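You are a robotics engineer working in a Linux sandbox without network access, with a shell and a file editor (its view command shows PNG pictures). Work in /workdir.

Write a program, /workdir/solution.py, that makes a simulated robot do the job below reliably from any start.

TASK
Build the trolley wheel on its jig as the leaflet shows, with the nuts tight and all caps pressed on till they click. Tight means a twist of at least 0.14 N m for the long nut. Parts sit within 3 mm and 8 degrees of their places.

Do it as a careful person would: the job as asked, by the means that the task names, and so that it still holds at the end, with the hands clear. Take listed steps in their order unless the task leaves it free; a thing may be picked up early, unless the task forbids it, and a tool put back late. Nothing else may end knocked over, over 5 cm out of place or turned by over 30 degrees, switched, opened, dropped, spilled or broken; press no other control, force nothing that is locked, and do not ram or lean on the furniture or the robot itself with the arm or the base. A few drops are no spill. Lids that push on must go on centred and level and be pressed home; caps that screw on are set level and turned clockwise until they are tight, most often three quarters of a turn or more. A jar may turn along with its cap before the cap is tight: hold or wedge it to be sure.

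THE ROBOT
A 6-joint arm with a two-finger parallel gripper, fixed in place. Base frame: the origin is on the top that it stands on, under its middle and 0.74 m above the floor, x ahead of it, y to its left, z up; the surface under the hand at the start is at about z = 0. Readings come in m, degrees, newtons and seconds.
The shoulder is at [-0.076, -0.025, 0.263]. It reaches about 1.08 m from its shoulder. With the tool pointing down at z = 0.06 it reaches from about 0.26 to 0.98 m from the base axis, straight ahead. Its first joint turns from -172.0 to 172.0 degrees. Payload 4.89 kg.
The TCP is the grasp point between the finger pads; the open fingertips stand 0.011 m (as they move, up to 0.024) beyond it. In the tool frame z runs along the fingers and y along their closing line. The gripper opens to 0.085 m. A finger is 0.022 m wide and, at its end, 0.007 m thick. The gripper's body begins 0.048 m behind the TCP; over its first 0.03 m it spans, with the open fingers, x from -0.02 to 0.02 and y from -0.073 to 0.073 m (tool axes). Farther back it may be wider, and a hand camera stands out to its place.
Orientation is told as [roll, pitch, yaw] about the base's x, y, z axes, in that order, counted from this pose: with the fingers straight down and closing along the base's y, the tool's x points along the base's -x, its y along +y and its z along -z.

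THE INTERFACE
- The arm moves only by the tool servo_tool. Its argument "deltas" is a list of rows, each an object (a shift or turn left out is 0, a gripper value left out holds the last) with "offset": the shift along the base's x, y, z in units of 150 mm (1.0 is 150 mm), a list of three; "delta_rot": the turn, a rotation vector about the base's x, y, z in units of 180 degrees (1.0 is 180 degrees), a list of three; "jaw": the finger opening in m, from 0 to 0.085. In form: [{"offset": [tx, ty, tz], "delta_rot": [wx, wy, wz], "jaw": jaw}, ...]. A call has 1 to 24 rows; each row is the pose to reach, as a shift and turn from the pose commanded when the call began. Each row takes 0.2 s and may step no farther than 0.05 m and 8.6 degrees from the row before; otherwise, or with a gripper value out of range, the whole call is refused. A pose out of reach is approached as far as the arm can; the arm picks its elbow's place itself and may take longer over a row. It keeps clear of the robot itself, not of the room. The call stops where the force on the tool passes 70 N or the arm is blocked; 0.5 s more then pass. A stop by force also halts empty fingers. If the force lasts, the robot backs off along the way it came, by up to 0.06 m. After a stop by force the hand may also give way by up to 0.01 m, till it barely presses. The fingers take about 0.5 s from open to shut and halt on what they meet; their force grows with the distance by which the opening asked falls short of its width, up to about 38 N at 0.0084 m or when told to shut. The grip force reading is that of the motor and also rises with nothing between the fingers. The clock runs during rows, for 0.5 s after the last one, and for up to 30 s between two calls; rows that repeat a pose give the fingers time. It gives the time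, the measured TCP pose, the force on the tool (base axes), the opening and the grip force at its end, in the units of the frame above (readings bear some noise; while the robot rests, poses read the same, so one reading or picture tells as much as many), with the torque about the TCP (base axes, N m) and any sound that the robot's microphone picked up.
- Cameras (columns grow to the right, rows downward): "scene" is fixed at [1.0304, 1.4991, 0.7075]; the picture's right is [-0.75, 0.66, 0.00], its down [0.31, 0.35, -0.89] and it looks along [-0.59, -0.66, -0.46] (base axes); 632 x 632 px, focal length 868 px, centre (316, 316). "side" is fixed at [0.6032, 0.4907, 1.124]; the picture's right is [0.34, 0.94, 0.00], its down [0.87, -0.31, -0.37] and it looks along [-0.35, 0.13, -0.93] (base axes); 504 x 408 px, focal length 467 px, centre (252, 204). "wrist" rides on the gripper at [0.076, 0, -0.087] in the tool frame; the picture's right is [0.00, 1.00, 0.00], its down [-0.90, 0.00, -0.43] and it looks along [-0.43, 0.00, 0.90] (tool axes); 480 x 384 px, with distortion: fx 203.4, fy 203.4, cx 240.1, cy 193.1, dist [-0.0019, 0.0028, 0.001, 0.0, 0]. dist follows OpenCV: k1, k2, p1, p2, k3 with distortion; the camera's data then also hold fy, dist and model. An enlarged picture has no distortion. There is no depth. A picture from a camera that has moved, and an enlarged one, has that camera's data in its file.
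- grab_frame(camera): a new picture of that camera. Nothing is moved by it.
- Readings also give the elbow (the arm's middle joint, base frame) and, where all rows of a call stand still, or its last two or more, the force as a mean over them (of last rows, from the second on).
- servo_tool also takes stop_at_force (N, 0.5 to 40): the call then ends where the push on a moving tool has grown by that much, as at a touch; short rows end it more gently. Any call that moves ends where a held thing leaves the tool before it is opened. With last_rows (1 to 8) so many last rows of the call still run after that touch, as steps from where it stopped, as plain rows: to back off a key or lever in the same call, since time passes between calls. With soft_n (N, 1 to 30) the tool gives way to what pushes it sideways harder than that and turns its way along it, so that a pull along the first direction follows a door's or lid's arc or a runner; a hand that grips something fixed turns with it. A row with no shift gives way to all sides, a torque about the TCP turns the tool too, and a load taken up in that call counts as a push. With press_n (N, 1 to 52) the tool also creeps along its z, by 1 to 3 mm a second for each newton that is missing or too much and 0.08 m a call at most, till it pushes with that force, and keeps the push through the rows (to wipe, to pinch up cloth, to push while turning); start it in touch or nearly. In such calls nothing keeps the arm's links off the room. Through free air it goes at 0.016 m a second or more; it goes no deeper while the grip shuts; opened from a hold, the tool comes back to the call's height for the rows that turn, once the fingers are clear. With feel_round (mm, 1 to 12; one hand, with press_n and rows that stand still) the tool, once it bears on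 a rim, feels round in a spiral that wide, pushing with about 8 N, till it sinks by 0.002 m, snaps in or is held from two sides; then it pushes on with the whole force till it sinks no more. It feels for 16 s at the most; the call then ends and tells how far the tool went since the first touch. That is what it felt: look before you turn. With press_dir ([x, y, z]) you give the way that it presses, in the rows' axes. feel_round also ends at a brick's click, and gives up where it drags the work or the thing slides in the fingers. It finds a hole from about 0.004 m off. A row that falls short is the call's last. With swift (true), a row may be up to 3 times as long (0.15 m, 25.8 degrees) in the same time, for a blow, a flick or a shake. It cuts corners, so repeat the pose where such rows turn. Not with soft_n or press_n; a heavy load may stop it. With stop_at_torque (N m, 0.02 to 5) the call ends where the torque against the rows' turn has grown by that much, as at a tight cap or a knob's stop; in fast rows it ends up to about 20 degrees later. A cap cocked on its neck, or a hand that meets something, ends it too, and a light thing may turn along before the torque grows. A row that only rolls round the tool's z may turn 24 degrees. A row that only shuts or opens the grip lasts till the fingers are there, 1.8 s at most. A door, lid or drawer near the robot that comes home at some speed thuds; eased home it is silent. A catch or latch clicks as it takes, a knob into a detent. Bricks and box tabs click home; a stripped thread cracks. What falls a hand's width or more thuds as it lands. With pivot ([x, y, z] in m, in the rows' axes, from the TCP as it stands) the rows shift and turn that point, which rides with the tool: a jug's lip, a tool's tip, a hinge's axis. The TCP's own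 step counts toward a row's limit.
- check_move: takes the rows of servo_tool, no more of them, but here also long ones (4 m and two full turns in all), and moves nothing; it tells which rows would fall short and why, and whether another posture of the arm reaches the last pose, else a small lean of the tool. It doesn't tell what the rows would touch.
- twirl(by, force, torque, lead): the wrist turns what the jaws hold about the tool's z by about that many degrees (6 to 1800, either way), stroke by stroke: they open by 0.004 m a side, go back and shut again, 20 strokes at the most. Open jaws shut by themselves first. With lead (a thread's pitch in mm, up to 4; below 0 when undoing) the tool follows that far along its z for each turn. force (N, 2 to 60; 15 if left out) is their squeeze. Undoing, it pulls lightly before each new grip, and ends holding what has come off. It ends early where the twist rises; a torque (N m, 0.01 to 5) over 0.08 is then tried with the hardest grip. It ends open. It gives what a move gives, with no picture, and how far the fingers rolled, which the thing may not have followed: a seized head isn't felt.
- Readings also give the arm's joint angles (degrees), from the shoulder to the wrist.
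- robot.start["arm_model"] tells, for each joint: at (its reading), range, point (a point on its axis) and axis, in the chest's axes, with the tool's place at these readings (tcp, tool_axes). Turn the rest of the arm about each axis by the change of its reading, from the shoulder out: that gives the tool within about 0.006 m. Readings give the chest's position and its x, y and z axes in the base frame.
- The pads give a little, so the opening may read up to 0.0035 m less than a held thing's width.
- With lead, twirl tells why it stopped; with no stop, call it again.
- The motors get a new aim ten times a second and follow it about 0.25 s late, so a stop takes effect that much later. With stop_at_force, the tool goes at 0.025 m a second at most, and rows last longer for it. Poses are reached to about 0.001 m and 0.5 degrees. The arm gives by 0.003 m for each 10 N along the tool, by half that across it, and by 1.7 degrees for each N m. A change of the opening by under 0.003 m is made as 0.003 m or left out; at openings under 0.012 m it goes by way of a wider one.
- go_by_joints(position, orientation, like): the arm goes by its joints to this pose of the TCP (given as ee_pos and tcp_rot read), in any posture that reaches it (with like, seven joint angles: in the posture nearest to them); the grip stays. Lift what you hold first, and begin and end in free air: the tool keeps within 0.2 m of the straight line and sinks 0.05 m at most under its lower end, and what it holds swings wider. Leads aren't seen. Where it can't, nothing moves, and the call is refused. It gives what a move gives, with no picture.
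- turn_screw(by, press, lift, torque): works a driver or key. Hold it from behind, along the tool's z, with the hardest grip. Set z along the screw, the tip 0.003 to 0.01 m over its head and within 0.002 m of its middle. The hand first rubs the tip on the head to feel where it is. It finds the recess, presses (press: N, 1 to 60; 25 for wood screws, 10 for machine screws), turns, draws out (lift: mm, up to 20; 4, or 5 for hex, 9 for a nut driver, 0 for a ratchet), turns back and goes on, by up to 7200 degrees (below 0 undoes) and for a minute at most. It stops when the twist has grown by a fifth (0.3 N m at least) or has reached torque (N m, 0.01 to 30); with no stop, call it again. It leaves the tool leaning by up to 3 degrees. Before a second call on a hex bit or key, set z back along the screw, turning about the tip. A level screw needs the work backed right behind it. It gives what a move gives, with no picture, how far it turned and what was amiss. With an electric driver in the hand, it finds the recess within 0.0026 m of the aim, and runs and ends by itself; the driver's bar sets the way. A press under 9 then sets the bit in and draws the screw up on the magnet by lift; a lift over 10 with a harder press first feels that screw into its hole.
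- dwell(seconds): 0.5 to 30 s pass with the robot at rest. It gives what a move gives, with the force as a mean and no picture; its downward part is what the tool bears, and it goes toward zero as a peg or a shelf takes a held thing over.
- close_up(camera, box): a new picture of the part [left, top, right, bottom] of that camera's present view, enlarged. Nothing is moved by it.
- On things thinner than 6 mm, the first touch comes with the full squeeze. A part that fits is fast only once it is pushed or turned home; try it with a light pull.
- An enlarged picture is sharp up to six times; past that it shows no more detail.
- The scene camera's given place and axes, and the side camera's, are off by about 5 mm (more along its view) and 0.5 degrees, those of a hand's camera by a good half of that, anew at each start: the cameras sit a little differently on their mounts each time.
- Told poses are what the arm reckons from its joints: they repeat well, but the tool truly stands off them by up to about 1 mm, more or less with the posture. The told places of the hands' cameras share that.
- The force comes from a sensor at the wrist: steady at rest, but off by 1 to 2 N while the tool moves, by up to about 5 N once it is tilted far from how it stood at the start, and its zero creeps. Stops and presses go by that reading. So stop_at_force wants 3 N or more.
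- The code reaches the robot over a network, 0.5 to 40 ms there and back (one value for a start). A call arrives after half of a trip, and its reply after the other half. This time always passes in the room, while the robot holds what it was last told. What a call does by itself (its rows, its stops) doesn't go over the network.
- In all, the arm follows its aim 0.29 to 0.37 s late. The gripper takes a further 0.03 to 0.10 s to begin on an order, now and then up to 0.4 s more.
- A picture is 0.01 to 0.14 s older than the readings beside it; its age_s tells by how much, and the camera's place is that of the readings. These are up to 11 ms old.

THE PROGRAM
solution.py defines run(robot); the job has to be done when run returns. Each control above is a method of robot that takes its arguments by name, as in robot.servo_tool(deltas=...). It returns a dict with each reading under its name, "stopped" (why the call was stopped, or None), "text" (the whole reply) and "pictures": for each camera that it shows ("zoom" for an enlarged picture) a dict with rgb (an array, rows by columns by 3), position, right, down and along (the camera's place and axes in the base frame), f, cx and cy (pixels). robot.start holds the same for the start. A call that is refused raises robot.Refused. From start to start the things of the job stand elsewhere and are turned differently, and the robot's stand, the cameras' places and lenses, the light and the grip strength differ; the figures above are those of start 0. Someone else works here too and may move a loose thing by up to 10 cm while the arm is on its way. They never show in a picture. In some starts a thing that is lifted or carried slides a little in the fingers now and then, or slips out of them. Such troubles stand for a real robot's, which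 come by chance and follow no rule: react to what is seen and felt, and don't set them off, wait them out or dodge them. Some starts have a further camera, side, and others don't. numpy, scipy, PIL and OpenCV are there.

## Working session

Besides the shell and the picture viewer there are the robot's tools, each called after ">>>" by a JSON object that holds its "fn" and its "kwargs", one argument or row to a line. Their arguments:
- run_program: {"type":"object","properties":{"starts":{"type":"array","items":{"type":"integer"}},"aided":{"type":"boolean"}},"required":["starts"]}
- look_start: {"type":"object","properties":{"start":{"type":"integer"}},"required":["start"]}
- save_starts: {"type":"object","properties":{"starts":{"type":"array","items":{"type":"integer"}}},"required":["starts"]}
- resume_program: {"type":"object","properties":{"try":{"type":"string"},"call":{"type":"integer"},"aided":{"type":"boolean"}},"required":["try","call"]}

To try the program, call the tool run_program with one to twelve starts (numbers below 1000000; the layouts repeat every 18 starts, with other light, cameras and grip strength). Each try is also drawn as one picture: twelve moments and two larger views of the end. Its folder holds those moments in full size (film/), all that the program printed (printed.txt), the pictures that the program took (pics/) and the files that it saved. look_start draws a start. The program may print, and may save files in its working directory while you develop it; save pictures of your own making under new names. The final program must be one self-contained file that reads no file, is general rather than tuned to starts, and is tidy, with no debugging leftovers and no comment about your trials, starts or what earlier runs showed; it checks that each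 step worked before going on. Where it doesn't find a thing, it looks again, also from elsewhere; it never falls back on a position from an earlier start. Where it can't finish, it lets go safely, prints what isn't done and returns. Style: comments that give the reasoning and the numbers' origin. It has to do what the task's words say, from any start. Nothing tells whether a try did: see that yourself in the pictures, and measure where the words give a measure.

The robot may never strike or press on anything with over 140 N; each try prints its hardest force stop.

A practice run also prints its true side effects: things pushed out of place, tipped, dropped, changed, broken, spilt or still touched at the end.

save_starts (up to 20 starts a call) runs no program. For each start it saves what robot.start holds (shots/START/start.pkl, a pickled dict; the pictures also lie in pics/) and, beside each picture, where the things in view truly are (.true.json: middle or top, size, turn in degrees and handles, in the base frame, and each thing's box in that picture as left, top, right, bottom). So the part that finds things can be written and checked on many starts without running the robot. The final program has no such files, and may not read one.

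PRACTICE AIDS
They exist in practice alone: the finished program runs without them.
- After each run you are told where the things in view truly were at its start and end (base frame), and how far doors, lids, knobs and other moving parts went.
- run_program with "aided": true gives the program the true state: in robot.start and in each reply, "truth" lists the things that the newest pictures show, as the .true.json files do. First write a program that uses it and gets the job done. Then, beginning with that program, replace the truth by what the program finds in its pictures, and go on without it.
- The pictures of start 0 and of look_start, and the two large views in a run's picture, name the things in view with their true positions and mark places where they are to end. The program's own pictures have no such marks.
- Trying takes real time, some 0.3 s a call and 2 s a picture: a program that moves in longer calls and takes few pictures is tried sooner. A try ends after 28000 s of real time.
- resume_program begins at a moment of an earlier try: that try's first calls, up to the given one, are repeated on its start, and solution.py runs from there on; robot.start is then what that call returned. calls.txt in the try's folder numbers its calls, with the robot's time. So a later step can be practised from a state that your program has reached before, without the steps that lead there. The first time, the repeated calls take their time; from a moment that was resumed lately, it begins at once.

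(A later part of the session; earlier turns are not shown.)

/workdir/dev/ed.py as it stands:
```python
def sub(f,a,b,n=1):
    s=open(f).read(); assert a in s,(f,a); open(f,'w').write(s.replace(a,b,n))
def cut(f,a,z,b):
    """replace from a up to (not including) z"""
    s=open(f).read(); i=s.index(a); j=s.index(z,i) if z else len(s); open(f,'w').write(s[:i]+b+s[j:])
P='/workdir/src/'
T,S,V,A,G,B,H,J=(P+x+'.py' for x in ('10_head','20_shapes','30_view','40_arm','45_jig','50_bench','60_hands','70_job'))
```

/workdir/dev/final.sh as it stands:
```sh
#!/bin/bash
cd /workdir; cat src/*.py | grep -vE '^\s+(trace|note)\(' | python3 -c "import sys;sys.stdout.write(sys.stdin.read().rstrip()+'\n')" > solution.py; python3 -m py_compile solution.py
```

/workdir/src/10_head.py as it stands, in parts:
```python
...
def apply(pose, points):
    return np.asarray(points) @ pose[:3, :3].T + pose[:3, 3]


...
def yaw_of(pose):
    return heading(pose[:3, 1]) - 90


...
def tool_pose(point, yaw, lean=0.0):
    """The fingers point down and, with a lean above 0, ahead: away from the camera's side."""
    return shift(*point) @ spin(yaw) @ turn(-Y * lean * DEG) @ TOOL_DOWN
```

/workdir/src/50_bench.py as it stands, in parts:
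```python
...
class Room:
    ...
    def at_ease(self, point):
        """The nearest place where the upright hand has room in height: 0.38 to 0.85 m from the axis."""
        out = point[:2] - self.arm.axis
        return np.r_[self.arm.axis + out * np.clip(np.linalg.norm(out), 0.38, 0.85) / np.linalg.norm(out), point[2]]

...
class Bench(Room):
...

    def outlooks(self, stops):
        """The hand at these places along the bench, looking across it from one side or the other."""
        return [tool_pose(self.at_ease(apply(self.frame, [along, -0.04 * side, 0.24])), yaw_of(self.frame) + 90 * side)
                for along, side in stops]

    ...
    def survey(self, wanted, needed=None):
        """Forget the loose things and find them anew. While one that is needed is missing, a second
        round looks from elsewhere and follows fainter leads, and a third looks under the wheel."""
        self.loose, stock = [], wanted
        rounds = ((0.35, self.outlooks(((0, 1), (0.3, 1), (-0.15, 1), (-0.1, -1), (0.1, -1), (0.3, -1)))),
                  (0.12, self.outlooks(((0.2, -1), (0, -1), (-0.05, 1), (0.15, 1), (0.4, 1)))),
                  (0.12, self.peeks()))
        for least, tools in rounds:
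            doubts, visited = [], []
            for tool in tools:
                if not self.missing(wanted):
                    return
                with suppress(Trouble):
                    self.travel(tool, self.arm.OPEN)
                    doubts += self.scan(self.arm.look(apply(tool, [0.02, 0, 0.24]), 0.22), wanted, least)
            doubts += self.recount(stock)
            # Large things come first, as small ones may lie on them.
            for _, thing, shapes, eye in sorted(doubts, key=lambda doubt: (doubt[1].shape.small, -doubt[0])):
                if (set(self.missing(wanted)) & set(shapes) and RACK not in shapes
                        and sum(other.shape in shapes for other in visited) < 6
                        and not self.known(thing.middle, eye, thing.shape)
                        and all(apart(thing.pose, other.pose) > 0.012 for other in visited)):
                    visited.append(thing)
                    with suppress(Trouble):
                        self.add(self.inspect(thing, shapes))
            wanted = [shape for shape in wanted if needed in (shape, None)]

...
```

View /workdir/tmp/a.png

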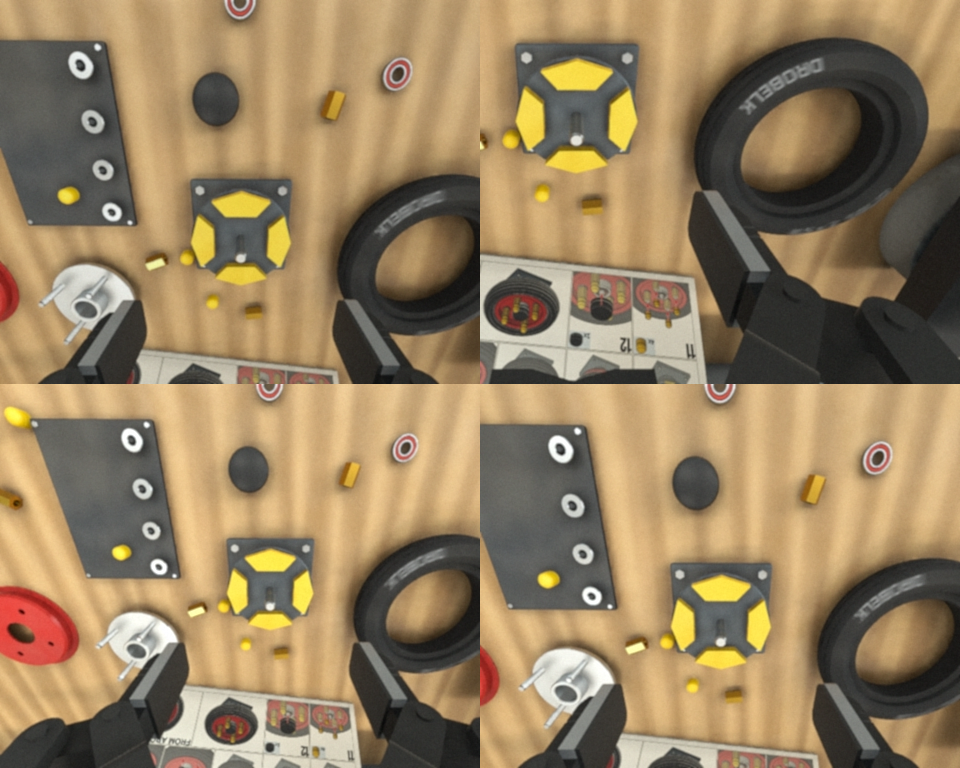

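```bash
cd /workdir/dev && python3 - <<'E'
from ed import *
sub(B,'''    def outlooks(self, stops):
        """The hand at these places along the bench, looking across it from one side or the other."""
        return [tool_pose(self.at_ease(apply(self.frame, [along, -0.04 * side, 0.24])), yaw_of(self.frame) + 90 * side)
''','''    def outlooks(self, out, stops):
        """The hand at these places along the bench, looking across it from so far out to one side or
        the other. It sees 0.18 m farther out than it stands; the front edge is 0.24 m from the jig."""
        return [tool_pose(self.at_ease(apply(self.frame, [along, -out * side, 0.24])), yaw_of(self.frame) + 90 * side)
''')
sub(B,"(0.35, self.outlooks(((0, 1),","(0.35, self.outlooks(0.04, ((0, 1),")
sub(B,"(0.12, self.outlooks(((0.2, -1),","(0.12, self.outlooks(0.08, ((0.2, -1),")
E
cd ..; grep -B3 -A2 "!!.*force\|!!.* N" runs/04[2-9]*/trace.txt runs/05*/trace.txt | grep -v "left the tool" | cut -c1-210 | head -40; awk '{d=$2-p; p=$2; if ($4=="twirl") printf "%s:%.0f ", $1, d}' runs/060_start89/calls.txt; echo; awk '{print $4,$5,$6}' runs/060_start89/calls.txt | sort | uniq -c
```

```text
runs/042_start20/trace.txt-   down [ 0.5 -0.3 33.1] cost 3.469446951953614e-16
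runs/042_start20/trace.txt-#### Trying again: the fingers met something beside the long nut.
runs/042_start20/trace.txt-#### Trying again: the arm didn't get to [ 0.609 -0.029  0.095]: out of reach.
runs/042_start20/trace.txt:   !! servo_tool stopped in row 3: the force on the tool passed its limit at 94 N (the readings are from after the stop); the commanded pose is now the measured one
runs/042_start20/trace.txt-#### Trying again: the arm didn't get to [ 0.609 -0.026  0.114]: stopped in row 3: the force on the tool passed its limit at 94 N (the readings are from after the stop); the commanded
runs/042_start20/trace.txt-  [288] on long nut [468.6, -65.8, 77.8] yaw 63.7 tilt 0.8 m=0.39  t=191
--
runs/042_start20/trace.txt-  [435] glance hub cap [569.4, -184.8, 23.0] yaw -179.9 tilt 180.0 m=0.44  t=264
runs/042_start20/trace.txt-   down [-0.8  0.2 22.8] cost 5.0
runs/042_start20/trace.txt-#### Trying again: the fingers met something beside the hub cap.
runs/042_start20/trace.txt:   !! servo_tool stopped in row 3: the force on the tool passed its limit at 90 N (the readings are from after the stop); the commanded pose is now the measured one
runs/042_start20/trace.txt-#### Trying again: the arm didn't get to [ 0.574 -0.194  0.087]: stopped in row 3: the force on the tool passed its limit at 90 N (the readings are from after the stop); the commanded
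runs/042_start20/trace.txt-  [436] on hub cap [496.4, -99.3, 85.0] yaw 43.4 tilt 0.3 m=0.20  t=264
--
runs/048_start4/trace.txt-   press touch 87.0 level 86.4 
runs/048_start4/trace.txt:   !! servo_tool stopped in row 3: the force on the tool passed its limit at 70 N (the readings are from after the stop); the commanded pose is now the measured one
runs/048_start4/trace.txt-   press touch 87.0 level 86.4 
runs/048_start4/trace.txt-  [192] wheel hub [200.4, 500.5, 45.5] yaw 44.9 tilt 0.0 m=0.93  t=125
--
runs/049_start43/trace.txt-   pushed -0.001260616330456558 [ 0.96  0.08 16.74]
runs/049_start43/trace.txt-  [88] on bearing [199.9, 501.2, 92.0] yaw 45.5 tilt 2.3 m=0.97  t=46
runs/049_start43/trace.txt-   on: colour 0.31 depth 0.3 off 0.7
runs/049_start43/trace.txt:   !! servo_tool stopped in row 3: the force on the tool passed its limit at 70 N (the readings are from after the stop); the commanded pose is now the measured one
runs/049_start43/trace.txt-   press touch 101.0 level 93.0 
runs/049_start43/trace.txt-   press touch 93.1 level 85.9 
747:50 759:50 773:57 828:41 841:42 854:48 915:42 929:42 941:42 953:12 1010:50 1025:50 1038:50 1054:12 
    201 check_move  
    309 close_up  
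      2 grab_frame  
    822 servo_tool  
     14 twirl  
```

```bash
cd /workdir; ls; grep -n "outlooks" -A14 src/*.py | head -120
```

```text
__pycache__
dev
final_051.py
final_057.py
final_060.py
old
pics
runs
shots
solution.py
src
src_049
start0
tmp
src/50_bench.py:428:    def outlooks(self, out, stops):
src/50_bench.py-429-        """The hand at these places along the bench, looking across it from so far out to one side or
src/50_bench.py-430-        the other. It sees 0.18 m farther out than it stands; the front edge is 0.24 m from the jig."""
src/50_bench.py-431-        return [tool_pose(self.at_ease(apply(self.frame, [along, -out * side, 0.24])), yaw_of(self.frame) + 90 * side)
src/50_bench.py-432-                for along, side in stops]
src/50_bench.py-433-
src/50_bench.py-434-    def peeks(self):
src/50_bench.py-435-        """The hand leaning in from all round the wheel, to see under it."""
src/50_bench.py-436-        leaning = tool_pose([-0.16, 0, 0.15], 0, 30)
src/50_bench.py-437-        for yaw in range(0, 360, 60) if len(self.built) > 2 else ():  # from the lower rim half on
src/50_bench.py-438-            option = self.choose([Option(abs(off), self.frame @ spin(yaw + off) @ leaning) for off in (0, -20, 20)])
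src/50_bench.py-439-            if option:
src/50_bench.py-440-                yield option.tool
src/50_bench.py-441-
src/50_bench.py-442-    def survey(self, wanted, needed=None):
--
src/50_bench.py:446:        rounds = ((0.35, self.outlooks(0.04, ((0, 1), (0.3, 1), (-0.15, 1), (-0.1, -1), (0.1, -1), (0.3, -1)))),
src/50_bench.py:447:                  (0.12, self.outlooks(0.08, ((0.2, -1), (0, -1), (-0.05, 1), (0.15, 1), (0.4, 1)))),
src/50_bench.py-448-                  (0.12, self.peeks()))
src/50_bench.py-449-        for least, tools in rounds:
src/50_bench.py-450-            doubts, visited = [], []
src/50_bench.py-451-            for tool in tools:
src/50_bench.py-452-                if not self.missing(wanted):
src/50_bench.py-453-                    return
src/50_bench.py-454-                with suppress(Trouble):
src/50_bench.py-455-                    self.travel(tool, self.arm.OPEN)
src/50_bench.py-456-                    doubts += self.scan(self.arm.look(apply(tool, [0.02, 0, 0.24]), 0.22), wanted, least)
src/50_bench.py-457-            doubts += self.recount(stock)
src/50_bench.py-458-            # Large things come first, as small ones may lie on them.
src/50_bench.py-459-            for _, thing, shapes, eye in sorted(doubts, key=lambda doubt: (doubt[1].shape.small, -doubt[0])):
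src/50_bench.py-460-                if (set(self.missing(wanted)) & set(shapes) and RACK not in shapes
src/50_bench.py-461-                        and sum(other.shape in shapes for other in visited) < 6
```

```bash
cd /workdir; sed -n 415,490p src/50_bench.py; cd dev && timeout 300 python3 t.py 2>&1 | tail -8; cd ..; dev/final.sh && python3 dev/lint.py; awk 'length>120' solution.py; diff solution.py final_060.py
```

```text
            if thing.shape in left:
                left.remove(thing.shape)
        return left

    def recount(self, stock):
        """With too many of a shape and too few of one that looks alike, some have been mistaken.
        They are all forgotten, and given as unexplained spots."""
        found = [thing.shape for thing in self.loose]
        suspects = [thing for thing in self.loose if found.count(thing.shape) > stock.count(thing.shape)
                    and set(alike(thing.shape)) & set(self.missing(stock))]
        self.loose = [thing for thing in self.loose if thing not in suspects]
        return [(1, thing, alike(thing.shape), thing.middle + Z * 0.2) for thing in suspects]

    def outlooks(self, out, stops):
        """The hand at these places along the bench, looking across it from so far out to one side or
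        the other. It sees 0.18 m farther out than it stands; the front edge is 0.24 m from the jig."""
        return [tool_pose(self.at_ease(apply(self.frame, [along, -out * side, 0.24])), yaw_of(self.frame) + 90 * side)
                for along, side in stops]

    def peeks(self):
        """The hand leaning in from all round the wheel, to see under it."""
        leaning = tool_pose([-0.16, 0, 0.15], 0, 30)
        for yaw in range(0, 360, 60) if len(self.built) > 2 else ():  # from the lower rim half on
            option = self.choose([Option(abs(off), self.frame @ spin(yaw + off) @ leaning) for off in (0, -20, 20)])
            if option:
                yield option.tool

    def survey(self, wanted, needed=None):
        """Forget the loose things and find them anew. While one that is needed is missing, a second
        round looks from elsewhere and follows fainter leads, and a third looks under the wheel."""
        self.loose, stock = [], wanted
        rounds = ((0.35, self.outlooks(0.04, ((0, 1), (0.3, 1), (-0.15, 1), (-0.1, -1), (0.1, -1), (0.3, -1)))),
                  (0.12, self.outlooks(0.08, ((0.2, -1), (0, -1), (-0.05, 1), (0.15, 1), (0.4, 1)))),
                  (0.12, self.peeks()))
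        for least, tools in rounds:
            doubts, visited = [], []
            for tool in tools:
                if not self.missing(wanted):
                    return
                with suppress(Trouble):
                    self.travel(tool, self.arm.OPEN)
                    doubts += self.scan(self.arm.look(apply(tool, [0.02, 0, 0.24]), 0.22), wanted, least)
            doubts += self.recount(stock)
            # Large things come first, as small ones may lie on them.
            for _, thing, shapes, eye in sorted(doubts, key=lambda doubt: (doubt[1].shape.small, -doubt[0])):
                if (set(self.missing(wanted)) & set(shapes) and RACK not in shapes
                        and sum(other.shape in shapes for other in visited) < 6
                        and not self.known(thing.middle, eye, thing.shape)
                        and all(apart(thing.pose, other.pose) > 0.012 for other in visited)):
                    visited.append(thing)
                    with suppress(Trouble):
                        self.add(self.inspect(thing, shapes))
            wanted = [shape for shape in wanted if needed in (shape, None)]

    def pin_down(self, thing):
        """Measure a thing anew before it is touched; someone may have moved it."""
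        found = self.inspect(thing, [thing.shape])
        if found is None:
            self.refuted.append(thing)
            raise Trouble(f"the {thing.shape.name} isn't where it was")
        thing.pose = found.pose
        # Where a small part lies, the leaflet doesn't stand.
        for leaflet in self.fixed[3:] if thing.shape.small else ():
            overlap = apply(inverse(leaflet.pose), thing.skin)[:, 1].max() + 0.006
            leaflet.pose = leaflet.pose @ shift(y=max(overlap, 0))

    def lane(self, dish):
        """How the dish is best drawn onto the rack, until its middle is 20 mm short of the edge."""
        rack, lanes = self.fixed[2], []
        hurdles = np.vstack([thing.skin for thing in self.near(rack.middle, 1, dish) if not thing.shape.small])
        hurdles = cKDTree(hurdles[(hurdles[:, 2] > 0.01) & (hurdles[:, 2] < 0.1), :2])
        for (yaw, edge), along in product(((0, 0.0675), (90, 0.093), (270, 0.093)), np.arange(-0.04, 0.041, 0.01)):
            end = rack.pose @ spin(yaw) @ shift(edge + 0.02, along)
            places = np.linspace(dish.pose[:3, 3] * [1, 1, 0], end[:3, 3], 12)
            blocked = max(DISH.radius + 0.008 - hurdles.query(places[3:, :2])[0].min(), 0)
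            in_way = [thing for thing in self.loose if thing.shape.small and np.linalg.norm(
bearing 0.0
lower rim half 0.0
lower rim half 0.0
washer 0.0
dragged
[293.4, 301.3, 7.1] yaw -15.0 tilt 90.0
dragged
[227.1, 851.2, 7.1] yaw 30.2 tilt 90.0
undefined {'refusal', 'trouble'}
1223,1226c1223,1225
<     def outlooks(self, out, stops):
<         """The hand at these places along the bench, looking across it from so far out to one side or
<         the other. It sees 0.18 m farther out than it stands; the front edge is 0.24 m from the jig."""
<         return [tool_pose(self.at_ease(apply(self.frame, [along, -out * side, 0.24])), yaw_of(self.frame) + 90 * side)
---
>     def outlooks(self, stops):
>         """The hand at these places along the bench, looking across it from one side or the other."""
>         return [tool_pose(self.at_ease(apply(self.frame, [along, -0.04 * side, 0.24])), yaw_of(self.frame) + 90 * side)
1241,1242c1240,1241
<         rounds = ((0.35, self.outlooks(0.04, ((0, 1), (0.3, 1), (-0.15, 1), (-0.1, -1), (0.1, -1), (0.3, -1)))),
<                   (0.12, self.outlooks(0.08, ((0.2, -1), (0, -1), (-0.05, 1), (0.15, 1), (0.4, 1)))),
---
>         rounds = ((0.35, self.outlooks(((0, 1), (0.3, 1), (-0.15, 1), (-0.1, -1), (0.1, -1), (0.3, -1)))),
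>                   (0.12, self.outlooks(((0.2, -1), (0, -1), (-0.05, 1), (0.15, 1), (0.4, 1)))),
```

```bash
cd /workdir; cp solution.py final_061.py
```

```text
(no output)
```

>>> {"fn": "run_program", "kwargs": {
  "starts": [98,99,100,101,103,104,105,106,107,108,109,124]
}}

```text
start 98: the program ran to its end; ended at 2723 s after 1474 calls; force stops 0; side effects: none; picture: runs/061_start98/film.png
truly, at the start (base frame, m): studded hub middle [0.084, 0.704, 0.031], turned 97.0 degrees; sealed bearing middle [0.203, 0.602, 0.004], turned 133.0 degrees; sealed bearing middle [0.043, 0.505, 0.004], turned -158.0 degrees; spacer tube middle [0.322, 0.501, 0.009], turned -166.0 degrees; rim half middle [0.055, 0.892, 0.009], turned 103.0 degrees; rim half middle [0.278, 0.924, 0.009], turned 165.0 degrees; solid tyre middle [0.243, 0.211, 0.025], turned 84.0 degrees; flat washer middle [0.367, 0.653, 0.019], turned 90.0 degrees; flat washer middle [0.319, 0.653, 0.019], turned 90.0 degrees; flat washer middle [0.271, 0.653, 0.019], turned 90.0 degrees; flat washer middle [0.223, 0.653, 0.019], turned 90.0 degrees; long nut middle [0.308, 0.725, 0.017], turned 97.0 degrees; stud cap middle [0.35, 0.361, 0.009], turned -46.0 degrees; long nut middle [0.163, 0.386, 0.009], turned -57.0 degrees; stud cap middle [0.297, 0.558, 0.009], turned -80.0 degrees; long nut middle [0.037, 0.574, 0.009], turned 153.0 degrees
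truly, at the end (base frame, m): studded hub middle [0.2, 0.5, 0.077], turned 90.0 degrees; sealed bearing middle [0.2, 0.5, 0.056], turned 146.0 degrees; sealed bearing middle [0.2, 0.5, 0.082], turned -155.0 degrees; spacer tube middle [0.2, 0.5, 0.069], turned -154.0 degrees; rim half middle [0.199, 0.5, 0.058], turned 90.0 degrees; rim half middle [0.199, 0.5, 0.076], turned -180.0 degrees; solid tyre middle [0.2, 0.5, 0.067], turned 125.0 degrees; flat washer middle [0.23, 0.469, 0.071], turned -11.0 degrees; flat washer middle [0.169, 0.531, 0.071], turned 155.0 degrees; flat washer middle [0.169, 0.469, 0.071], turned 40.0 degrees; flat washer middle [0.231, 0.532, 0.071], turned 60.0 degrees; long nut middle [0.231, 0.469, 0.085], turned -6.0 degrees; stud cap middle [0.231, 0.531, 0.107], turned -46.0 degrees; long nut middle [0.169, 0.531, 0.085], turned -13.0 degrees; stud cap middle [0.169, 0.531, 0.107], turned -95.0 degrees; long nut middle [0.231, 0.531, 0.085], turned -13.0 degrees
Trying again: the bearing has moved.
Trying again: the upper rim half slipped out of the fingers.

start 99: the program ran to its end; ended at 2741 s after 1450 calls; force stops 0; side effects: none; picture: runs/061_start99/film.png
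truly, at the start (base frame, m): studded hub middle [0.101, 0.705, 0.031], turned 101.0 degrees; sealed bearing middle [0.384, 0.522, 0.004], turned -55.0 degrees; sealed bearing middle [0.238, 0.403, 0.004], turned -179.0 degrees; spacer tube middle [0.087, 0.44, 0.009], turned 31.0 degrees; rim half middle [0.111, 0.886, 0.009], turned 102.0 degrees; rim half middle [0.354, 0.877, 0.009], turned -142.0 degrees; solid tyre middle [0.138, 0.252, 0.025], turned 88.0 degrees; flat washer middle [0.367, 0.653, 0.019], turned 90.0 degrees; flat washer middle [0.319, 0.653, 0.019], turned 90.0 degrees; flat washer middle [0.271, 0.653, 0.019], turned 90.0 degrees; flat washer middle [0.223, 0.653, 0.019], turned 90.0 degrees; long nut middle [0.133, 0.611, 0.009], turned -46.0 degrees; stud cap middle [0.305, 0.48, 0.009], turned 91.0 degrees; long nut middle [0.305, 0.531, 0.009], turned -44.0 degrees; stud cap middle [0.305, 0.575, 0.009], turned -149.0 degrees; long nut middle [0.385, 0.336, 0.009], turned 18.0 degrees
truly, at the end (base frame, m): studded hub middle [0.2, 0.5, 0.077], turned 89.0 degrees; sealed bearing middle [0.2, 0.5, 0.082], turned -73.0 degrees; sealed bearing middle [0.2, 0.5, 0.056], turned -168.0 degrees; spacer tube middle [0.2, 0.5, 0.069], turned 22.0 degrees; rim half middle [0.199, 0.5, 0.058], turned 90.0 degrees; rim half middle [0.2, 0.5, 0.076], turned 180.0 degrees; solid tyre middle [0.2, 0.501, 0.067], turned 95.0 degrees; flat washer middle [0.169, 0.532, 0.071], turned 39.0 degrees; flat washer middle [0.168, 0.47, 0.071], turned 128.0 degrees; flat washer middle [0.231, 0.531, 0.071], turned 49.0 degrees; flat washer middle [0.23, 0.468, 0.071], turned -163.0 degrees; long nut middle [0.168, 0.469, 0.085], turned -6.0 degrees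; stud cap middle [0.168, 0.469, 0.107], turned 88.0 degrees; long nut middle [0.231, 0.469, 0.085], turned 0.0 degrees; stud cap middle [0.231, 0.531, 0.107], turned -150.0 degrees; long nut middle [0.169, 0.532, 0.085], turned -16.0 degrees

start 100: the program ran to its end; ended at 2469 s after 1364 calls; force stops 0; side effects: none; picture: runs/061_start100/film.png
truly, at the start (base frame, m): studded hub middle [0.092, 0.696, 0.031], turned -8.0 degrees; sealed bearing middle [0.363, 0.584, 0.004], turned -87.0 degrees; sealed bearing middle [0.072, 0.395, 0.004], turned 158.0 degrees; spacer tube middle [0.409, 0.392, 0.009], turned -164.0 degrees; rim half middle [0.08, 0.91, 0.009], turned 119.0 degrees; rim half middle [0.322, 0.946, 0.009], turned 33.0 degrees; solid tyre middle [0.286, 0.174, 0.025], turned 85.0 degrees; flat washer middle [0.367, 0.653, 0.019], turned 90.0 degrees; flat washer middle [0.319, 0.653, 0.019], turned 90.0 degrees; flat washer middle [0.271, 0.653, 0.019], turned 90.0 degrees; flat washer middle [0.223, 0.653, 0.019], turned 90.0 degrees; long nut middle [0.134, 0.589, 0.009], turned 58.0 degrees; stud cap middle [0.281, 0.385, 0.009], turned 105.0 degrees; long nut middle [0.316, 0.538, 0.009], turned 125.0 degrees; stud cap middle [0.192, 0.405, 0.009], turned 29.0 degrees; long nut middle [0.091, 0.547, 0.009], turned 69.0 degrees
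truly, at the end (base frame, m): studded hub middle [0.2, 0.5, 0.077], turned -1.0 degrees; sealed bearing middle [0.2, 0.5, 0.082], turned -47.0 degrees; sealed bearing middle [0.2, 0.5, 0.056], turned 148.0 degrees; spacer tube middle [0.2, 0.5, 0.069], turned -135.0 degrees; rim half middle [0.2, 0.5, 0.058], turned 89.0 degrees; rim half middle [0.2, 0.5, 0.076], turned -1.0 degrees; solid tyre middle [0.2, 0.5, 0.067], turned 135.0 degrees; flat washer middle [0.169, 0.532, 0.071], turned 39.0 degrees; flat washer middle [0.169, 0.469, 0.071], turned 108.0 degrees; flat washer middle [0.232, 0.532, 0.071], turned 49.0 degrees; flat washer middle [0.231, 0.469, 0.071], turned 150.0 degrees; long nut middle [0.231, 0.469, 0.085], turned -3.0 degrees; stud cap middle [0.231, 0.531, 0.107], turned 166.0 degrees; long nut middle [0.169, 0.532, 0.085], turned -7.0 degrees; stud cap middle [0.231, 0.469, 0.107], turned -3.0 degrees; long nut middle [0.231, 0.531, 0.085], turned -11.0 degrees

start 101: the program ran to its end; ended at 2833 s after 1590 calls; force stops 0; side effects: none; picture: runs/061_start101/film.png
truly, at the start (base frame, m): 
truly, at the end (base frame, m): studded hub middle [0.2, 0.5, 0.077], turned 90.0 degrees; sealed bearing middle [0.2, 0.5, 0.082], turned -36.0 degrees; sealed bearing middle [0.2, 0.5, 0.056], turned 11.0 degrees; spacer tube middle [0.2, 0.5, 0.069], turned -13.0 degrees; rim half middle [0.2, 0.5, 0.058], turned 90.0 degrees; rim half middle [0.199, 0.5, 0.076], turned 0.0 degrees; solid tyre middle [0.2, 0.5, 0.067], turned 74.0 degrees; flat washer middle [0.169, 0.53, 0.071], turned 1.0 degrees; flat washer middle [0.169, 0.468, 0.071], turned 87.0 degrees; flat washer middle [0.231, 0.531, 0.071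], turned 117.0 degrees; flat washer middle [0.231, 0.469, 0.071], turned 163.0 degrees; long nut middle [0.231, 0.531, 0.085], turned -13.0 degrees; stud cap middle [0.231, 0.469, 0.107], turned -70.0 degrees; long nut middle [0.169, 0.531, 0.085], turned 56.0 degrees; stud cap middle [0.231, 0.531, 0.107], turned 90.0 degrees; long nut middle [0.169, 0.469, 0.085], turned -5.0 degrees
Trying again: the lower rim half slipped out of the fingers.
Trying again: the long nut slipped out of the fingers.
Trying again: the long nut slipped out of the fingers.

start 103: the program ran to its end; ended at 2578 s after 1429 calls; force stops 0; side effects: none; picture: runs/061_start103/film.png
truly, at the start (base frame, m): 
truly, at the end (base frame, m): studded hub middle [0.2, 0.5, 0.077], turned -180.0 degrees; sealed bearing middle [0.2, 0.5, 0.082], turned 103.0 degrees; sealed bearing middle [0.2, 0.5, 0.056], turned -15.0 degrees; spacer tube middle [0.2, 0.5, 0.069], turned 54.0 degrees; rim half middle [0.2, 0.5, 0.058], turned 90.0 degrees; rim half middle [0.2, 0.5, 0.076], turned 0.0 degrees; solid tyre middle [0.2, 0.501, 0.067], turned 128.0 degrees; flat washer middle [0.169, 0.532, 0.071], turned 40.0 degrees; flat washer middle [0.169, 0.47, 0.071], turned 39.0 degrees; flat washer middle [0.231, 0.532, 0.071], turned 49.0 degrees; flat washer middle [0.231, 0.469, 0.071], turned 153.0 degrees; long nut middle [0.169, 0.469, 0.085], turned -10.0 degrees; stud cap middle [0.169, 0.531, 0.107], turned -169.0 degrees; long nut middle [0.169, 0.531, 0.085], turned -5.0 degrees; stud cap middle [0.231, 0.469, 0.107], turned -113.0 degrees; long nut middle [0.231, 0.531, 0.085], turned -15.0 degrees
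Trying again: the stud cap has moved.

start 104: the program ran to its end; ended at 2427 s after 1332 calls; force stops 0; side effects: none; picture: runs/061_start104/film.png
truly, at the start (base frame, m): 
truly, at the end (base frame, m): studded hub middle [0.2, 0.5, 0.077], turned 89.0 degrees; sealed bearing middle [0.2, 0.5, 0.082], turned 57.0 degrees; sealed bearing middle [0.2, 0.5, 0.056], turned -82.0 degrees; spacer tube middle [0.2, 0.5, 0.069], turned 78.0 degrees; rim half middle [0.199, 0.5, 0.058], turned 89.0 degrees; rim half middle [0.2, 0.5, 0.076], turned 179.0 degrees; solid tyre middle [0.2, 0.5, 0.067], turned 122.0 degrees; flat washer middle [0.169, 0.532, 0.071], turned 30.0 degrees; flat washer middle [0.168, 0.47, 0.071], turned 88.0 degrees; flat washer middle [0.231, 0.532, 0.071], turned 88.0 degrees; flat washer middle [0.23, 0.469, 0.071], turned -64.0 degrees; long nut middle [0.169, 0.532, 0.085], turned -6.0 degrees; stud cap middle [0.231, 0.531, 0.107], turned 42.0 degrees; long nut middle [0.23, 0.469, 0.085], turned -126.0 degrees; stud cap middle [0.168, 0.469, 0.107], turned -121.0 degrees; long nut middle [0.168, 0.469, 0.085], turned -9.0 degrees
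Trying again: the fingers shut to 0.0187 m, not on the washer.

start 105: the program ran to its end; ended at 2576 s after 1417 calls; force stops 0; side effects: none; picture: runs/061_start105/film.png
truly, at the start (base frame, m): 
truly, at the end (base frame, m): studded hub middle [0.15, 0.5, 0.077], turned 91.0 degrees; sealed bearing middle [0.15, 0.5, 0.082], turned 66.0 degrees; sealed bearing middle [0.15, 0.5, 0.056], turned -73.0 degrees; spacer tube middle [0.15, 0.5, 0.069], turned 36.0 degrees; rim half middle [0.15, 0.5, 0.058], turned 91.0 degrees; rim half middle [0.15, 0.499, 0.076], turned 0.0 degrees; solid tyre middle [0.15, 0.5, 0.067], turned 152.0 degrees; flat washer middle [0.119, 0.531, 0.071], turned 130.0 degrees; flat washer middle [0.12, 0.469, 0.071], turned 32.0 degrees; flat washer middle [0.181, 0.532, 0.071], turned 40.0 degrees; flat washer middle [0.182, 0.469, 0.071], turned -154.0 degrees; long nut middle [0.181, 0.531, 0.085], turned -4.0 degrees; stud cap middle [0.182, 0.469, 0.107], turned -106.0 degrees; long nut middle [0.12, 0.469, 0.085], turned -11.0 degrees; stud cap middle [0.12, 0.469, 0.107], turned -119.0 degrees; long nut middle [0.182, 0.469, 0.085], turned -10.0 degrees

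start 106: the program ran to its end; ended at 2801 s after 1539 calls; force stops 0; side effects: none; picture: runs/061_start106/film.png
truly, at the start (base frame, m): 
truly, at the end (base frame, m): studded hub middle [0.15, 0.5, 0.077], turned 89.0 degrees; sealed bearing middle [0.15, 0.5, 0.056], turned 11.0 degrees; sealed bearing middle [0.15, 0.5, 0.082], turned 26.0 degrees; spacer tube middle [0.15, 0.5, 0.069], turned 4.0 degrees; rim half middle [0.149, 0.5, 0.058], turned 90.0 degrees; rim half middle [0.15, 0.501, 0.076], turned 0.0 degrees; solid tyre middle [0.15, 0.5, 0.067], turned 91.0 degrees; flat washer middle [0.119, 0.532, 0.071], turned 89.0 degrees; flat washer middle [0.119, 0.47, 0.071], turned 178.0 degrees; flat washer middle [0.18, 0.531, 0.071], turned 50.0 degrees; flat washer middle [0.18, 0.469, 0.071], turned 112.0 degrees; long nut middle [0.118, 0.47, 0.085], turned -9.0 degrees; stud cap middle [0.118, 0.47, 0.107], turned 44.0 degrees; long nut middle [0.119, 0.532, 0.085], turned -5.0 degrees; stud cap middle [0.181, 0.531, 0.107], turned -169.0 degrees; long nut middle [0.181, 0.469, 0.085], turned -6.0 degrees
Trying again: the tyre slipped out of the fingers.
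Trying again: the upper rim half slipped out of the fingers.
Trying again: the fingers met something beside the stud cap.
Trying again: the fingers met something beside the stud cap.

start 107: the program ran to its end; ended at 2502 s after 1394 calls; force stops 1, the hardest at 70 N; side effects: none; picture: runs/061_start107/film.png
truly, at the start (base frame, m): 
truly, at the end (base frame, m): studded hub middle [0.2, 0.5, 0.077], turned 1.0 degrees; sealed bearing middle [0.2, 0.5, 0.056], turned -50.0 degrees; sealed bearing middle [0.2, 0.5, 0.082], turned 27.0 degrees; spacer tube middle [0.2, 0.5, 0.069], turned -23.0 degrees; rim half middle [0.201, 0.5, 0.058], turned 91.0 degrees; rim half middle [0.201, 0.5, 0.076], turned -179.0 degrees; solid tyre middle [0.201, 0.5, 0.067], turned 115.0 degrees; flat washer middle [0.169, 0.531, 0.071], turned 113.0 degrees; flat washer middle [0.17, 0.469, 0.071], turned 50.0 degrees; flat washer middle [0.232, 0.532, 0.071], turned -155.0 degrees; flat washer middle [0.232, 0.47, 0.071], turned -3.0 degrees; long nut middle [0.231, 0.531, 0.085], turned -6.0 degrees; stud cap middle [0.232, 0.469, 0.107], turned -119.0 degrees; long nut middle [0.169, 0.531, 0.085], turned -7.0 degrees; stud cap middle [0.231, 0.531, 0.107], turned 163.0 degrees; long nut middle [0.232, 0.469, 0.085], turned 1.0 degrees

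start 108: the program ran to its end; ended at 4419 s after 2357 calls; force stops 0; side effects: none; picture: runs/061_start108/film.png
truly, at the start (base frame, m): 
truly, at the end (base frame, m): studded hub middle [0.2, 0.5, 0.077], turned -90.0 degrees; sealed bearing middle [0.2, 0.5, 0.056], turned -130.0 degrees; sealed bearing middle [0.2, 0.5, 0.082], turned 56.0 degrees; rim half middle [0.2, 0.5, 0.058], turned 90.0 degrees; rim half middle [0.2, 0.5, 0.076], turned 91.0 degrees; solid tyre middle [0.2, 0.501, 0.067], turned 141.0 degrees; flat washer middle [0.169, 0.531, 0.071], turned 0.0 degrees; flat washer middle [0.169, 0.469, 0.071], turned 89.0 degrees; flat washer middle [0.231, 0.532, 0.071], turned 49.0 degrees; flat washer middle [0.231, 0.469, 0.071], turned 150.0 degrees; long nut middle [0.169, 0.531, 0.085], turned -9.0 degrees; stud cap middle [0.231, 0.469, 0.107], turned 65.0 degrees; long nut middle [0.231, 0.531, 0.085], turned -17.0 degrees; stud cap middle [0.169, 0.469, 0.107], turned -153.0 degrees; long nut middle [0.169, 0.469, 0.085], turned -10.0 degrees; stud cap middle [0.231, 0.531, 0.107], turned 157.0 degrees
Trying again: the long nut has moved.
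Trying again: no bearing is to be seen.
Trying again: no bearing is to be seen.
Trying again: no bearing is to be seen.
Trying again: no bearing is to be seen.
Trying again: no bearing is to be seen.
Trying again: no bearing is to be seen.
Trying again: no bearing is to be seen.
Trying again: no bearing is to be seen.
Trying again: no bearing is to be seen.
Trying again: the long nut slipped out of the fingers.
Trying again: the upper rim half slipped out of the fingers.
Trying again: the upper rim half slipped out of the fingers.

start 109: the program ran to its end; ended at 2933 s after 1569 calls; force stops 0; side effects: none; picture: runs/061_start109/film.png
truly, at the start (base frame, m): 
truly, at the end (base frame, m): studded hub middle [0.2, 0.5, 0.077], turned -180.0 degrees; sealed bearing middle [0.2, 0.5, 0.082], turned 55.0 degrees; sealed bearing middle [0.2, 0.5, 0.056], turned -125.0 degrees; spacer tube middle [0.2, 0.5, 0.069], turned 158.0 degrees; rim half middle [0.2, 0.5, 0.058], turned 90.0 degrees; rim half middle [0.2, 0.501, 0.076], turned 0.0 degrees; solid tyre middle [0.2, 0.501, 0.067], turned 114.0 degrees; flat washer middle [0.168, 0.532, 0.071], turned -141.0 degrees; flat washer middle [0.169, 0.47, 0.071], turned 39.0 degrees; flat washer middle [0.231, 0.532, 0.071], turned 49.0 degrees; flat washer middle [0.231, 0.469, 0.071], turned -163.0 degrees; long nut middle [0.231, 0.469, 0.085], turned -11.0 degrees; stud cap middle [0.169, 0.531, 0.107], turned -34.0 degrees; long nut middle [0.169, 0.469, 0.085], turned -10.0 degrees; stud cap middle [0.231, 0.469, 0.107], turned -9.0 degrees; long nut middle [0.231, 0.531, 0.085], turned -8.0 degrees
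Trying again: the bearing isn't where it was.

start 124: the program ran to its end; ended at 2684 s after 1442 calls; force stops 0; side effects: none; picture: runs/061_start124/film.png
truly, at the start (base frame, m): 
truly, at the end (base frame, m): studded hub middle [0.15, 0.5, 0.077], turned 89.0 degrees; sealed bearing middle [0.15, 0.5, 0.056], turned 8.0 degrees; sealed bearing middle [0.15, 0.5, 0.082], turned 40.0 degrees; spacer tube middle [0.15, 0.5, 0.069], turned 1.0 degrees; rim half middle [0.15, 0.5, 0.058], turned 89.0 degrees; rim half middle [0.149, 0.499, 0.076], turned -1.0 degrees; solid tyre middle [0.149, 0.5, 0.067], turned 91.0 degrees; flat washer middle [0.18, 0.468, 0.071], turned 138.0 degrees; flat washer middle [0.12, 0.532, 0.071], turned 128.0 degrees; flat washer middle [0.118, 0.469, 0.071], turned -142.0 degrees; flat washer middle [0.181, 0.53, 0.071], turned 49.0 degrees; long nut middle [0.119, 0.532, 0.085], turned -10.0 degrees; stud cap middle [0.119, 0.532, 0.107], turned 14.0 degrees; long nut middle [0.118, 0.469, 0.085], turned -15.0 degrees; stud cap middle [0.182, 0.53, 0.107], turned -139.0 degrees; long nut middle [0.18, 0.468, 0.085], turned -14.0 degrees
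```

```bash
cd /workdir; ls runs/061_start108 | head -20; ls runs/061_start108/film; ls runs/061_start108/pics | wc -l; cat runs/061_start108/printed.txt; head -5 runs/061_start108/calls.txt; cat src/70_job.py | sed -n 1,400p | grep -n "def " 
```

```text
calls.txt
film
film.png
pics
printed.txt
solution.py
00_0s.png
01_71s.png
02_183s.png
03_447s.png
04_779s.png
05_1073s.png
06_1479s.png
07_2016s.png
08_2615s.png
09_3236s.png
10_3802s.png
11_4419s.png
1700
Trying again: the long nut has moved.
Trying again: no bearing is to be seen.
Trying again: no bearing is to be seen.
Trying again: no bearing is to be seen.
Trying again: no bearing is to be seen.
Trying again: no bearing is to be seen.
Trying again: no bearing is to be seen.
Trying again: no bearing is to be seen.
Trying again: no bearing is to be seen.
Trying again: no bearing is to be seen.
Trying again: the long nut slipped out of the fingers.
Trying again: the upper rim half slipped out of the fingers.
Trying again: the upper rim half slipped out of the fingers.
1 0.1 s grab_frame
2 1.2 s servo_tool
3 1.2 s grab_frame
4 1.3 s check_move
5 4.1 s servo_tool
30:    def __init__(self, arm):
36:    def seat(self, step, level):
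39:    def sight_wheel(self):
62:    def make_room(self, step):
75:    def insert(self, step):
80:        def tool_for(goal, tool):
121:    def seen_on(self, step):
145:    def press(self, point, opening, lowest, most, enough=0.0):
161:    def push_in(self, step, pose):
179:    def click(self, step, pose):
188:    def settle(self, step, pose):
203:    def surround(self, pose):
212:    def tighten(self, step, pose, snug=False):
228:    def holds_twist(self):
240:    def mount(self, index):
278:    def check_nuts(self):
309:    def build(self):
317:def begin(arm):
327:def run(robot):
```

View /workdir/runs/061_start108/film.png

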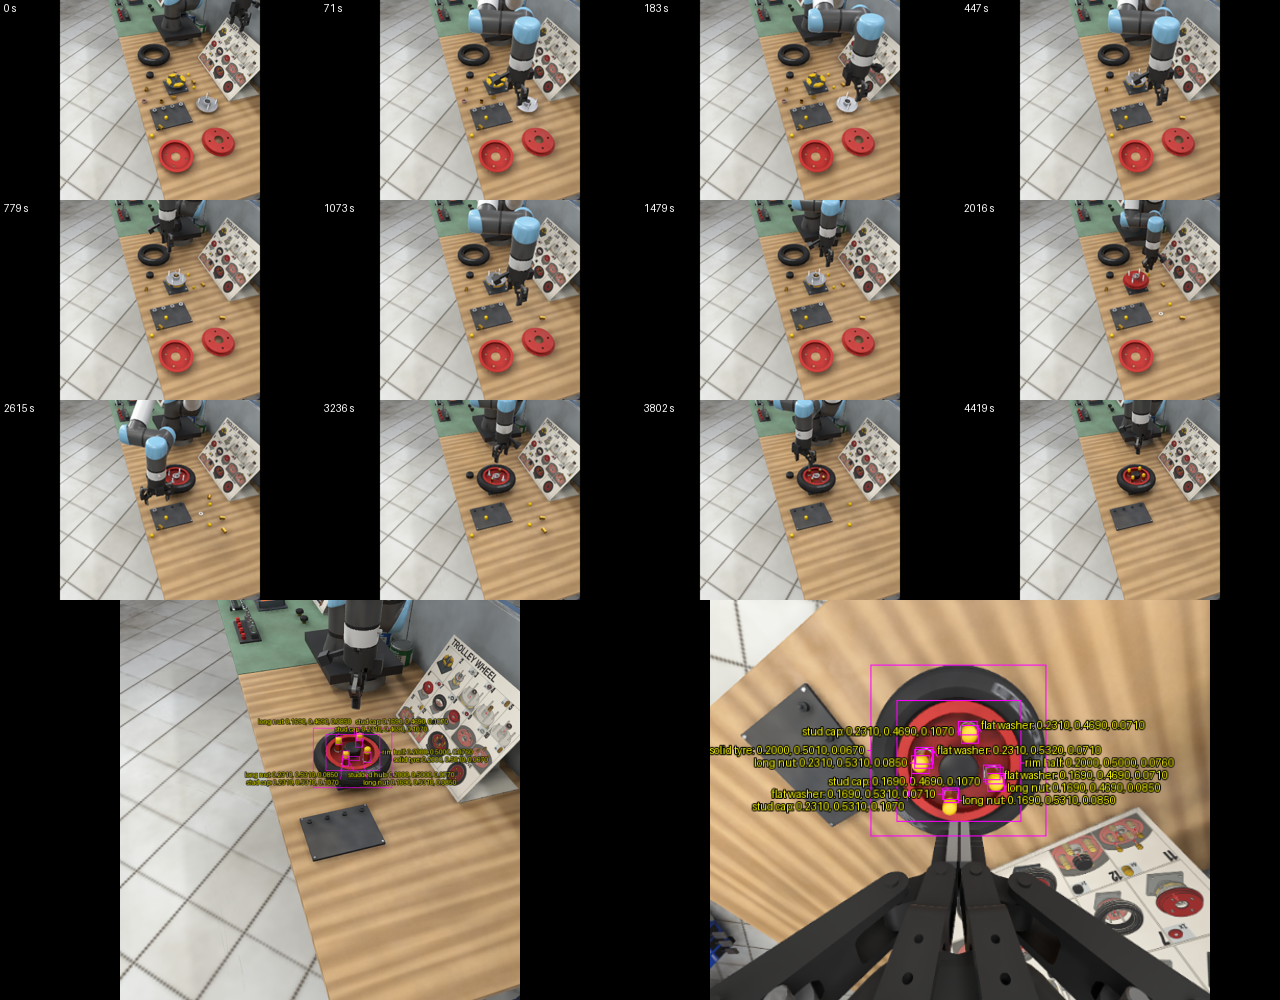

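```bash
cd /workdir; sed -n 236,345p src/70_job.py; ls runs/061_start108/pics | sed -n '1,6p'; awk '{print $4}' runs/061_start108/calls.txt | sort | uniq -c; cat dev/rebuild.py | head -70
```

```text
            twists.append(arm.twist - zero)
        note("   twist", np.round(twists, 2), "w %.1f" % (arm.opening * 1e3))
        return max(twists) >= TIGHT

    def mount(self, index):
        """One step of the leaflet. After a trouble, see first what is on the wheel and on the bench."""
        step, bench, (shape, _) = STEPS[index], self.bench, STEPS[index]
        finish = {BEARING: self.push_in, SPACER: self.push_in, NUT: self.tighten, STUD_CAP: self.click,
                  HUB_CAP: self.click}.get(shape, self.settle)
        roomy = shape.small
        for attempt in range(12):
            try:
                pose = None
                if attempt:
                    self.hands.free()
                    pose = self.seen_on(step)
                if pose is None:
                    self.arm.heard = ""
                    if attempt or not index:
                        bench.survey([later for later, _ in STEPS[index:]], shape if attempt else None)
                    if attempt and index:  # what fell on the studs may have turned the hub
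                        bench.views_of(bench.built[0], 1)
                        self.sight_wheel()
                    if not roomy:
                        self.make_room(step)
                        roomy = True
                    self.hands.fetch(shape)
                    self.insert(step)
                    pose = self.seen_on(step)
                if pose is None:
                    raise Trouble(f"the {shape.name} isn't on the wheel")
                finish(step, pose)
                break
            except Trouble as trouble:
                print(f"Trying again: {trouble}.")
        else:
            raise Trouble(f"the {shape.name} couldn't be mounted")
        if shape in (BEARING, SPACER):  # what it drove on is out of sight in the hub
            del bench.built[1:]
        bench.built.append(Thing(shape, self.seat(step, LEVELS[shape].seat)))
        self.sight_wheel()

    def check_nuts(self):
        """Tightening one nut may ease the others, and it turns the wheel to the end of its play:
        try them once more, then turn the wheel back by one of them."""
        arm, steps = self.arm, [step for step in STEPS if step[0] is NUT]
        unchecked = steps[:3]  # the fourth was the last to be tightened
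        for _ in range(12):
            try:
                step = (unchecked or steps)[0]
                pose = self.seen_on(step)
                self.sight_wheel()
                off = wrap(yaw_of(self.bench.jig) - yaw_of(self.wheel), 90)
                note("   wheel off", off)
                if pose is None:
                    raise Trouble("a nut isn't to be seen on its stud")
                if unchecked:
                    self.tighten(step, pose, snug=True)
                    unchecked.pop(0)
                elif abs(off) < 1.5:
                    return
                else:
                    self.surround(pose)
                    arm.squeeze(0.017)
                    # The arm gives by about a degree's worth before the wheel follows.
                    arm.move([self.wheel @ spin(off + np.sign(off)) @ inverse(self.wheel) @ arm.aim] * 3)
                    self.hands.let_go(0.009)
            except Trouble as trouble:
                print(f"Trying again: {trouble}.")
                with suppress(Trouble):
                    self.hands.free()
        print("A nut may be loose, or the wheel a little turned on its jig.")

    def build(self):
        while self.done < len(STEPS):
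            if STEPS[self.done][0] is STUD_CAP and STEPS[self.done - 1][0] is NUT:
                self.check_nuts()
            self.mount(self.done)
            self.done += 1


def begin(arm):
    """Find the jig and the rack, in a second and a third go if need be."""
    for _ in range(2):
        try:
            return Job(arm)
        except Trouble as trouble:
            print(f"Trying again: {trouble}.")
    return Job(arm)


def run(robot):
    arm, job = Arm(robot), None
    try:
        job = begin(arm)
        job.build()
    except Trouble as trouble:
        left = ", ".join(shape.name for shape, _ in STEPS[job.done if job else 0:])
        print(f"Stopped: {trouble}. Not mounted: {left}.")
        with suppress(Trouble):
            if job:
                job.hands.free()
    with suppress(Trouble):  # the hand ends well clear of the wheel
        arm.go([raised(arm.aim, max(0.25 - arm.aim[2, 3], 0))])
000_scene.json
000_scene.png
000_side.json
000_side.png
000_wrist.json
000_wrist.png
    323 check_move
    845 close_up
      2 grab_frame
   1173 servo_tool
     14 twirl
# the calibration and jig of a tidy run, from its pictures
from lib import *
import json,os,re
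C=np.eye(4); C[:3,3]=0.076,0,-0.087; C[:3,:3]=Rotation.from_matrix(np.c_[[0,1,0],[-.9,0,-.43],[-.43,0,.9]]).as_matrix()
class Run:
    def __init__(s,run):
        s.R=f'/workdir/runs/{run}'; s.ns=sorted(int(os.path.basename(f).split('_')[0]) for f in glob.glob(s.R+'/pics/*_zoom.png')); s.mount=np.zeros(6)
    def view(s,n):
        f=f'{s.R}/pics/{n:03d}_zoom.json'; d=json.load(open(f)); d['rgb']=cv2.imread(f[:-4]+'png')[...,::-1].copy()
        v=View(d,np.eye(4),0.085,s.mount); v.tool=v.told@inverse(C); return v
    def calibrate(s,xy):
        it=iter(s.ns[2:10]); a=FakeArm(np.array([-0.076,-0.025])); a.go=lambda *x,**k:None; a.look=lambda *x:s.view(next(it))
        p,m=best_fit(s.view(s.ns[1]),JIG,[shift(*xy)@spin(y) for y in range(0,90,5)],0.02,ways(np.eye(3)*0.01,[Z*0.1]))
        s.jig=calibrate(a,shift(z=-p[2,3])@p); s.mount=a.mount; return s.jig
```

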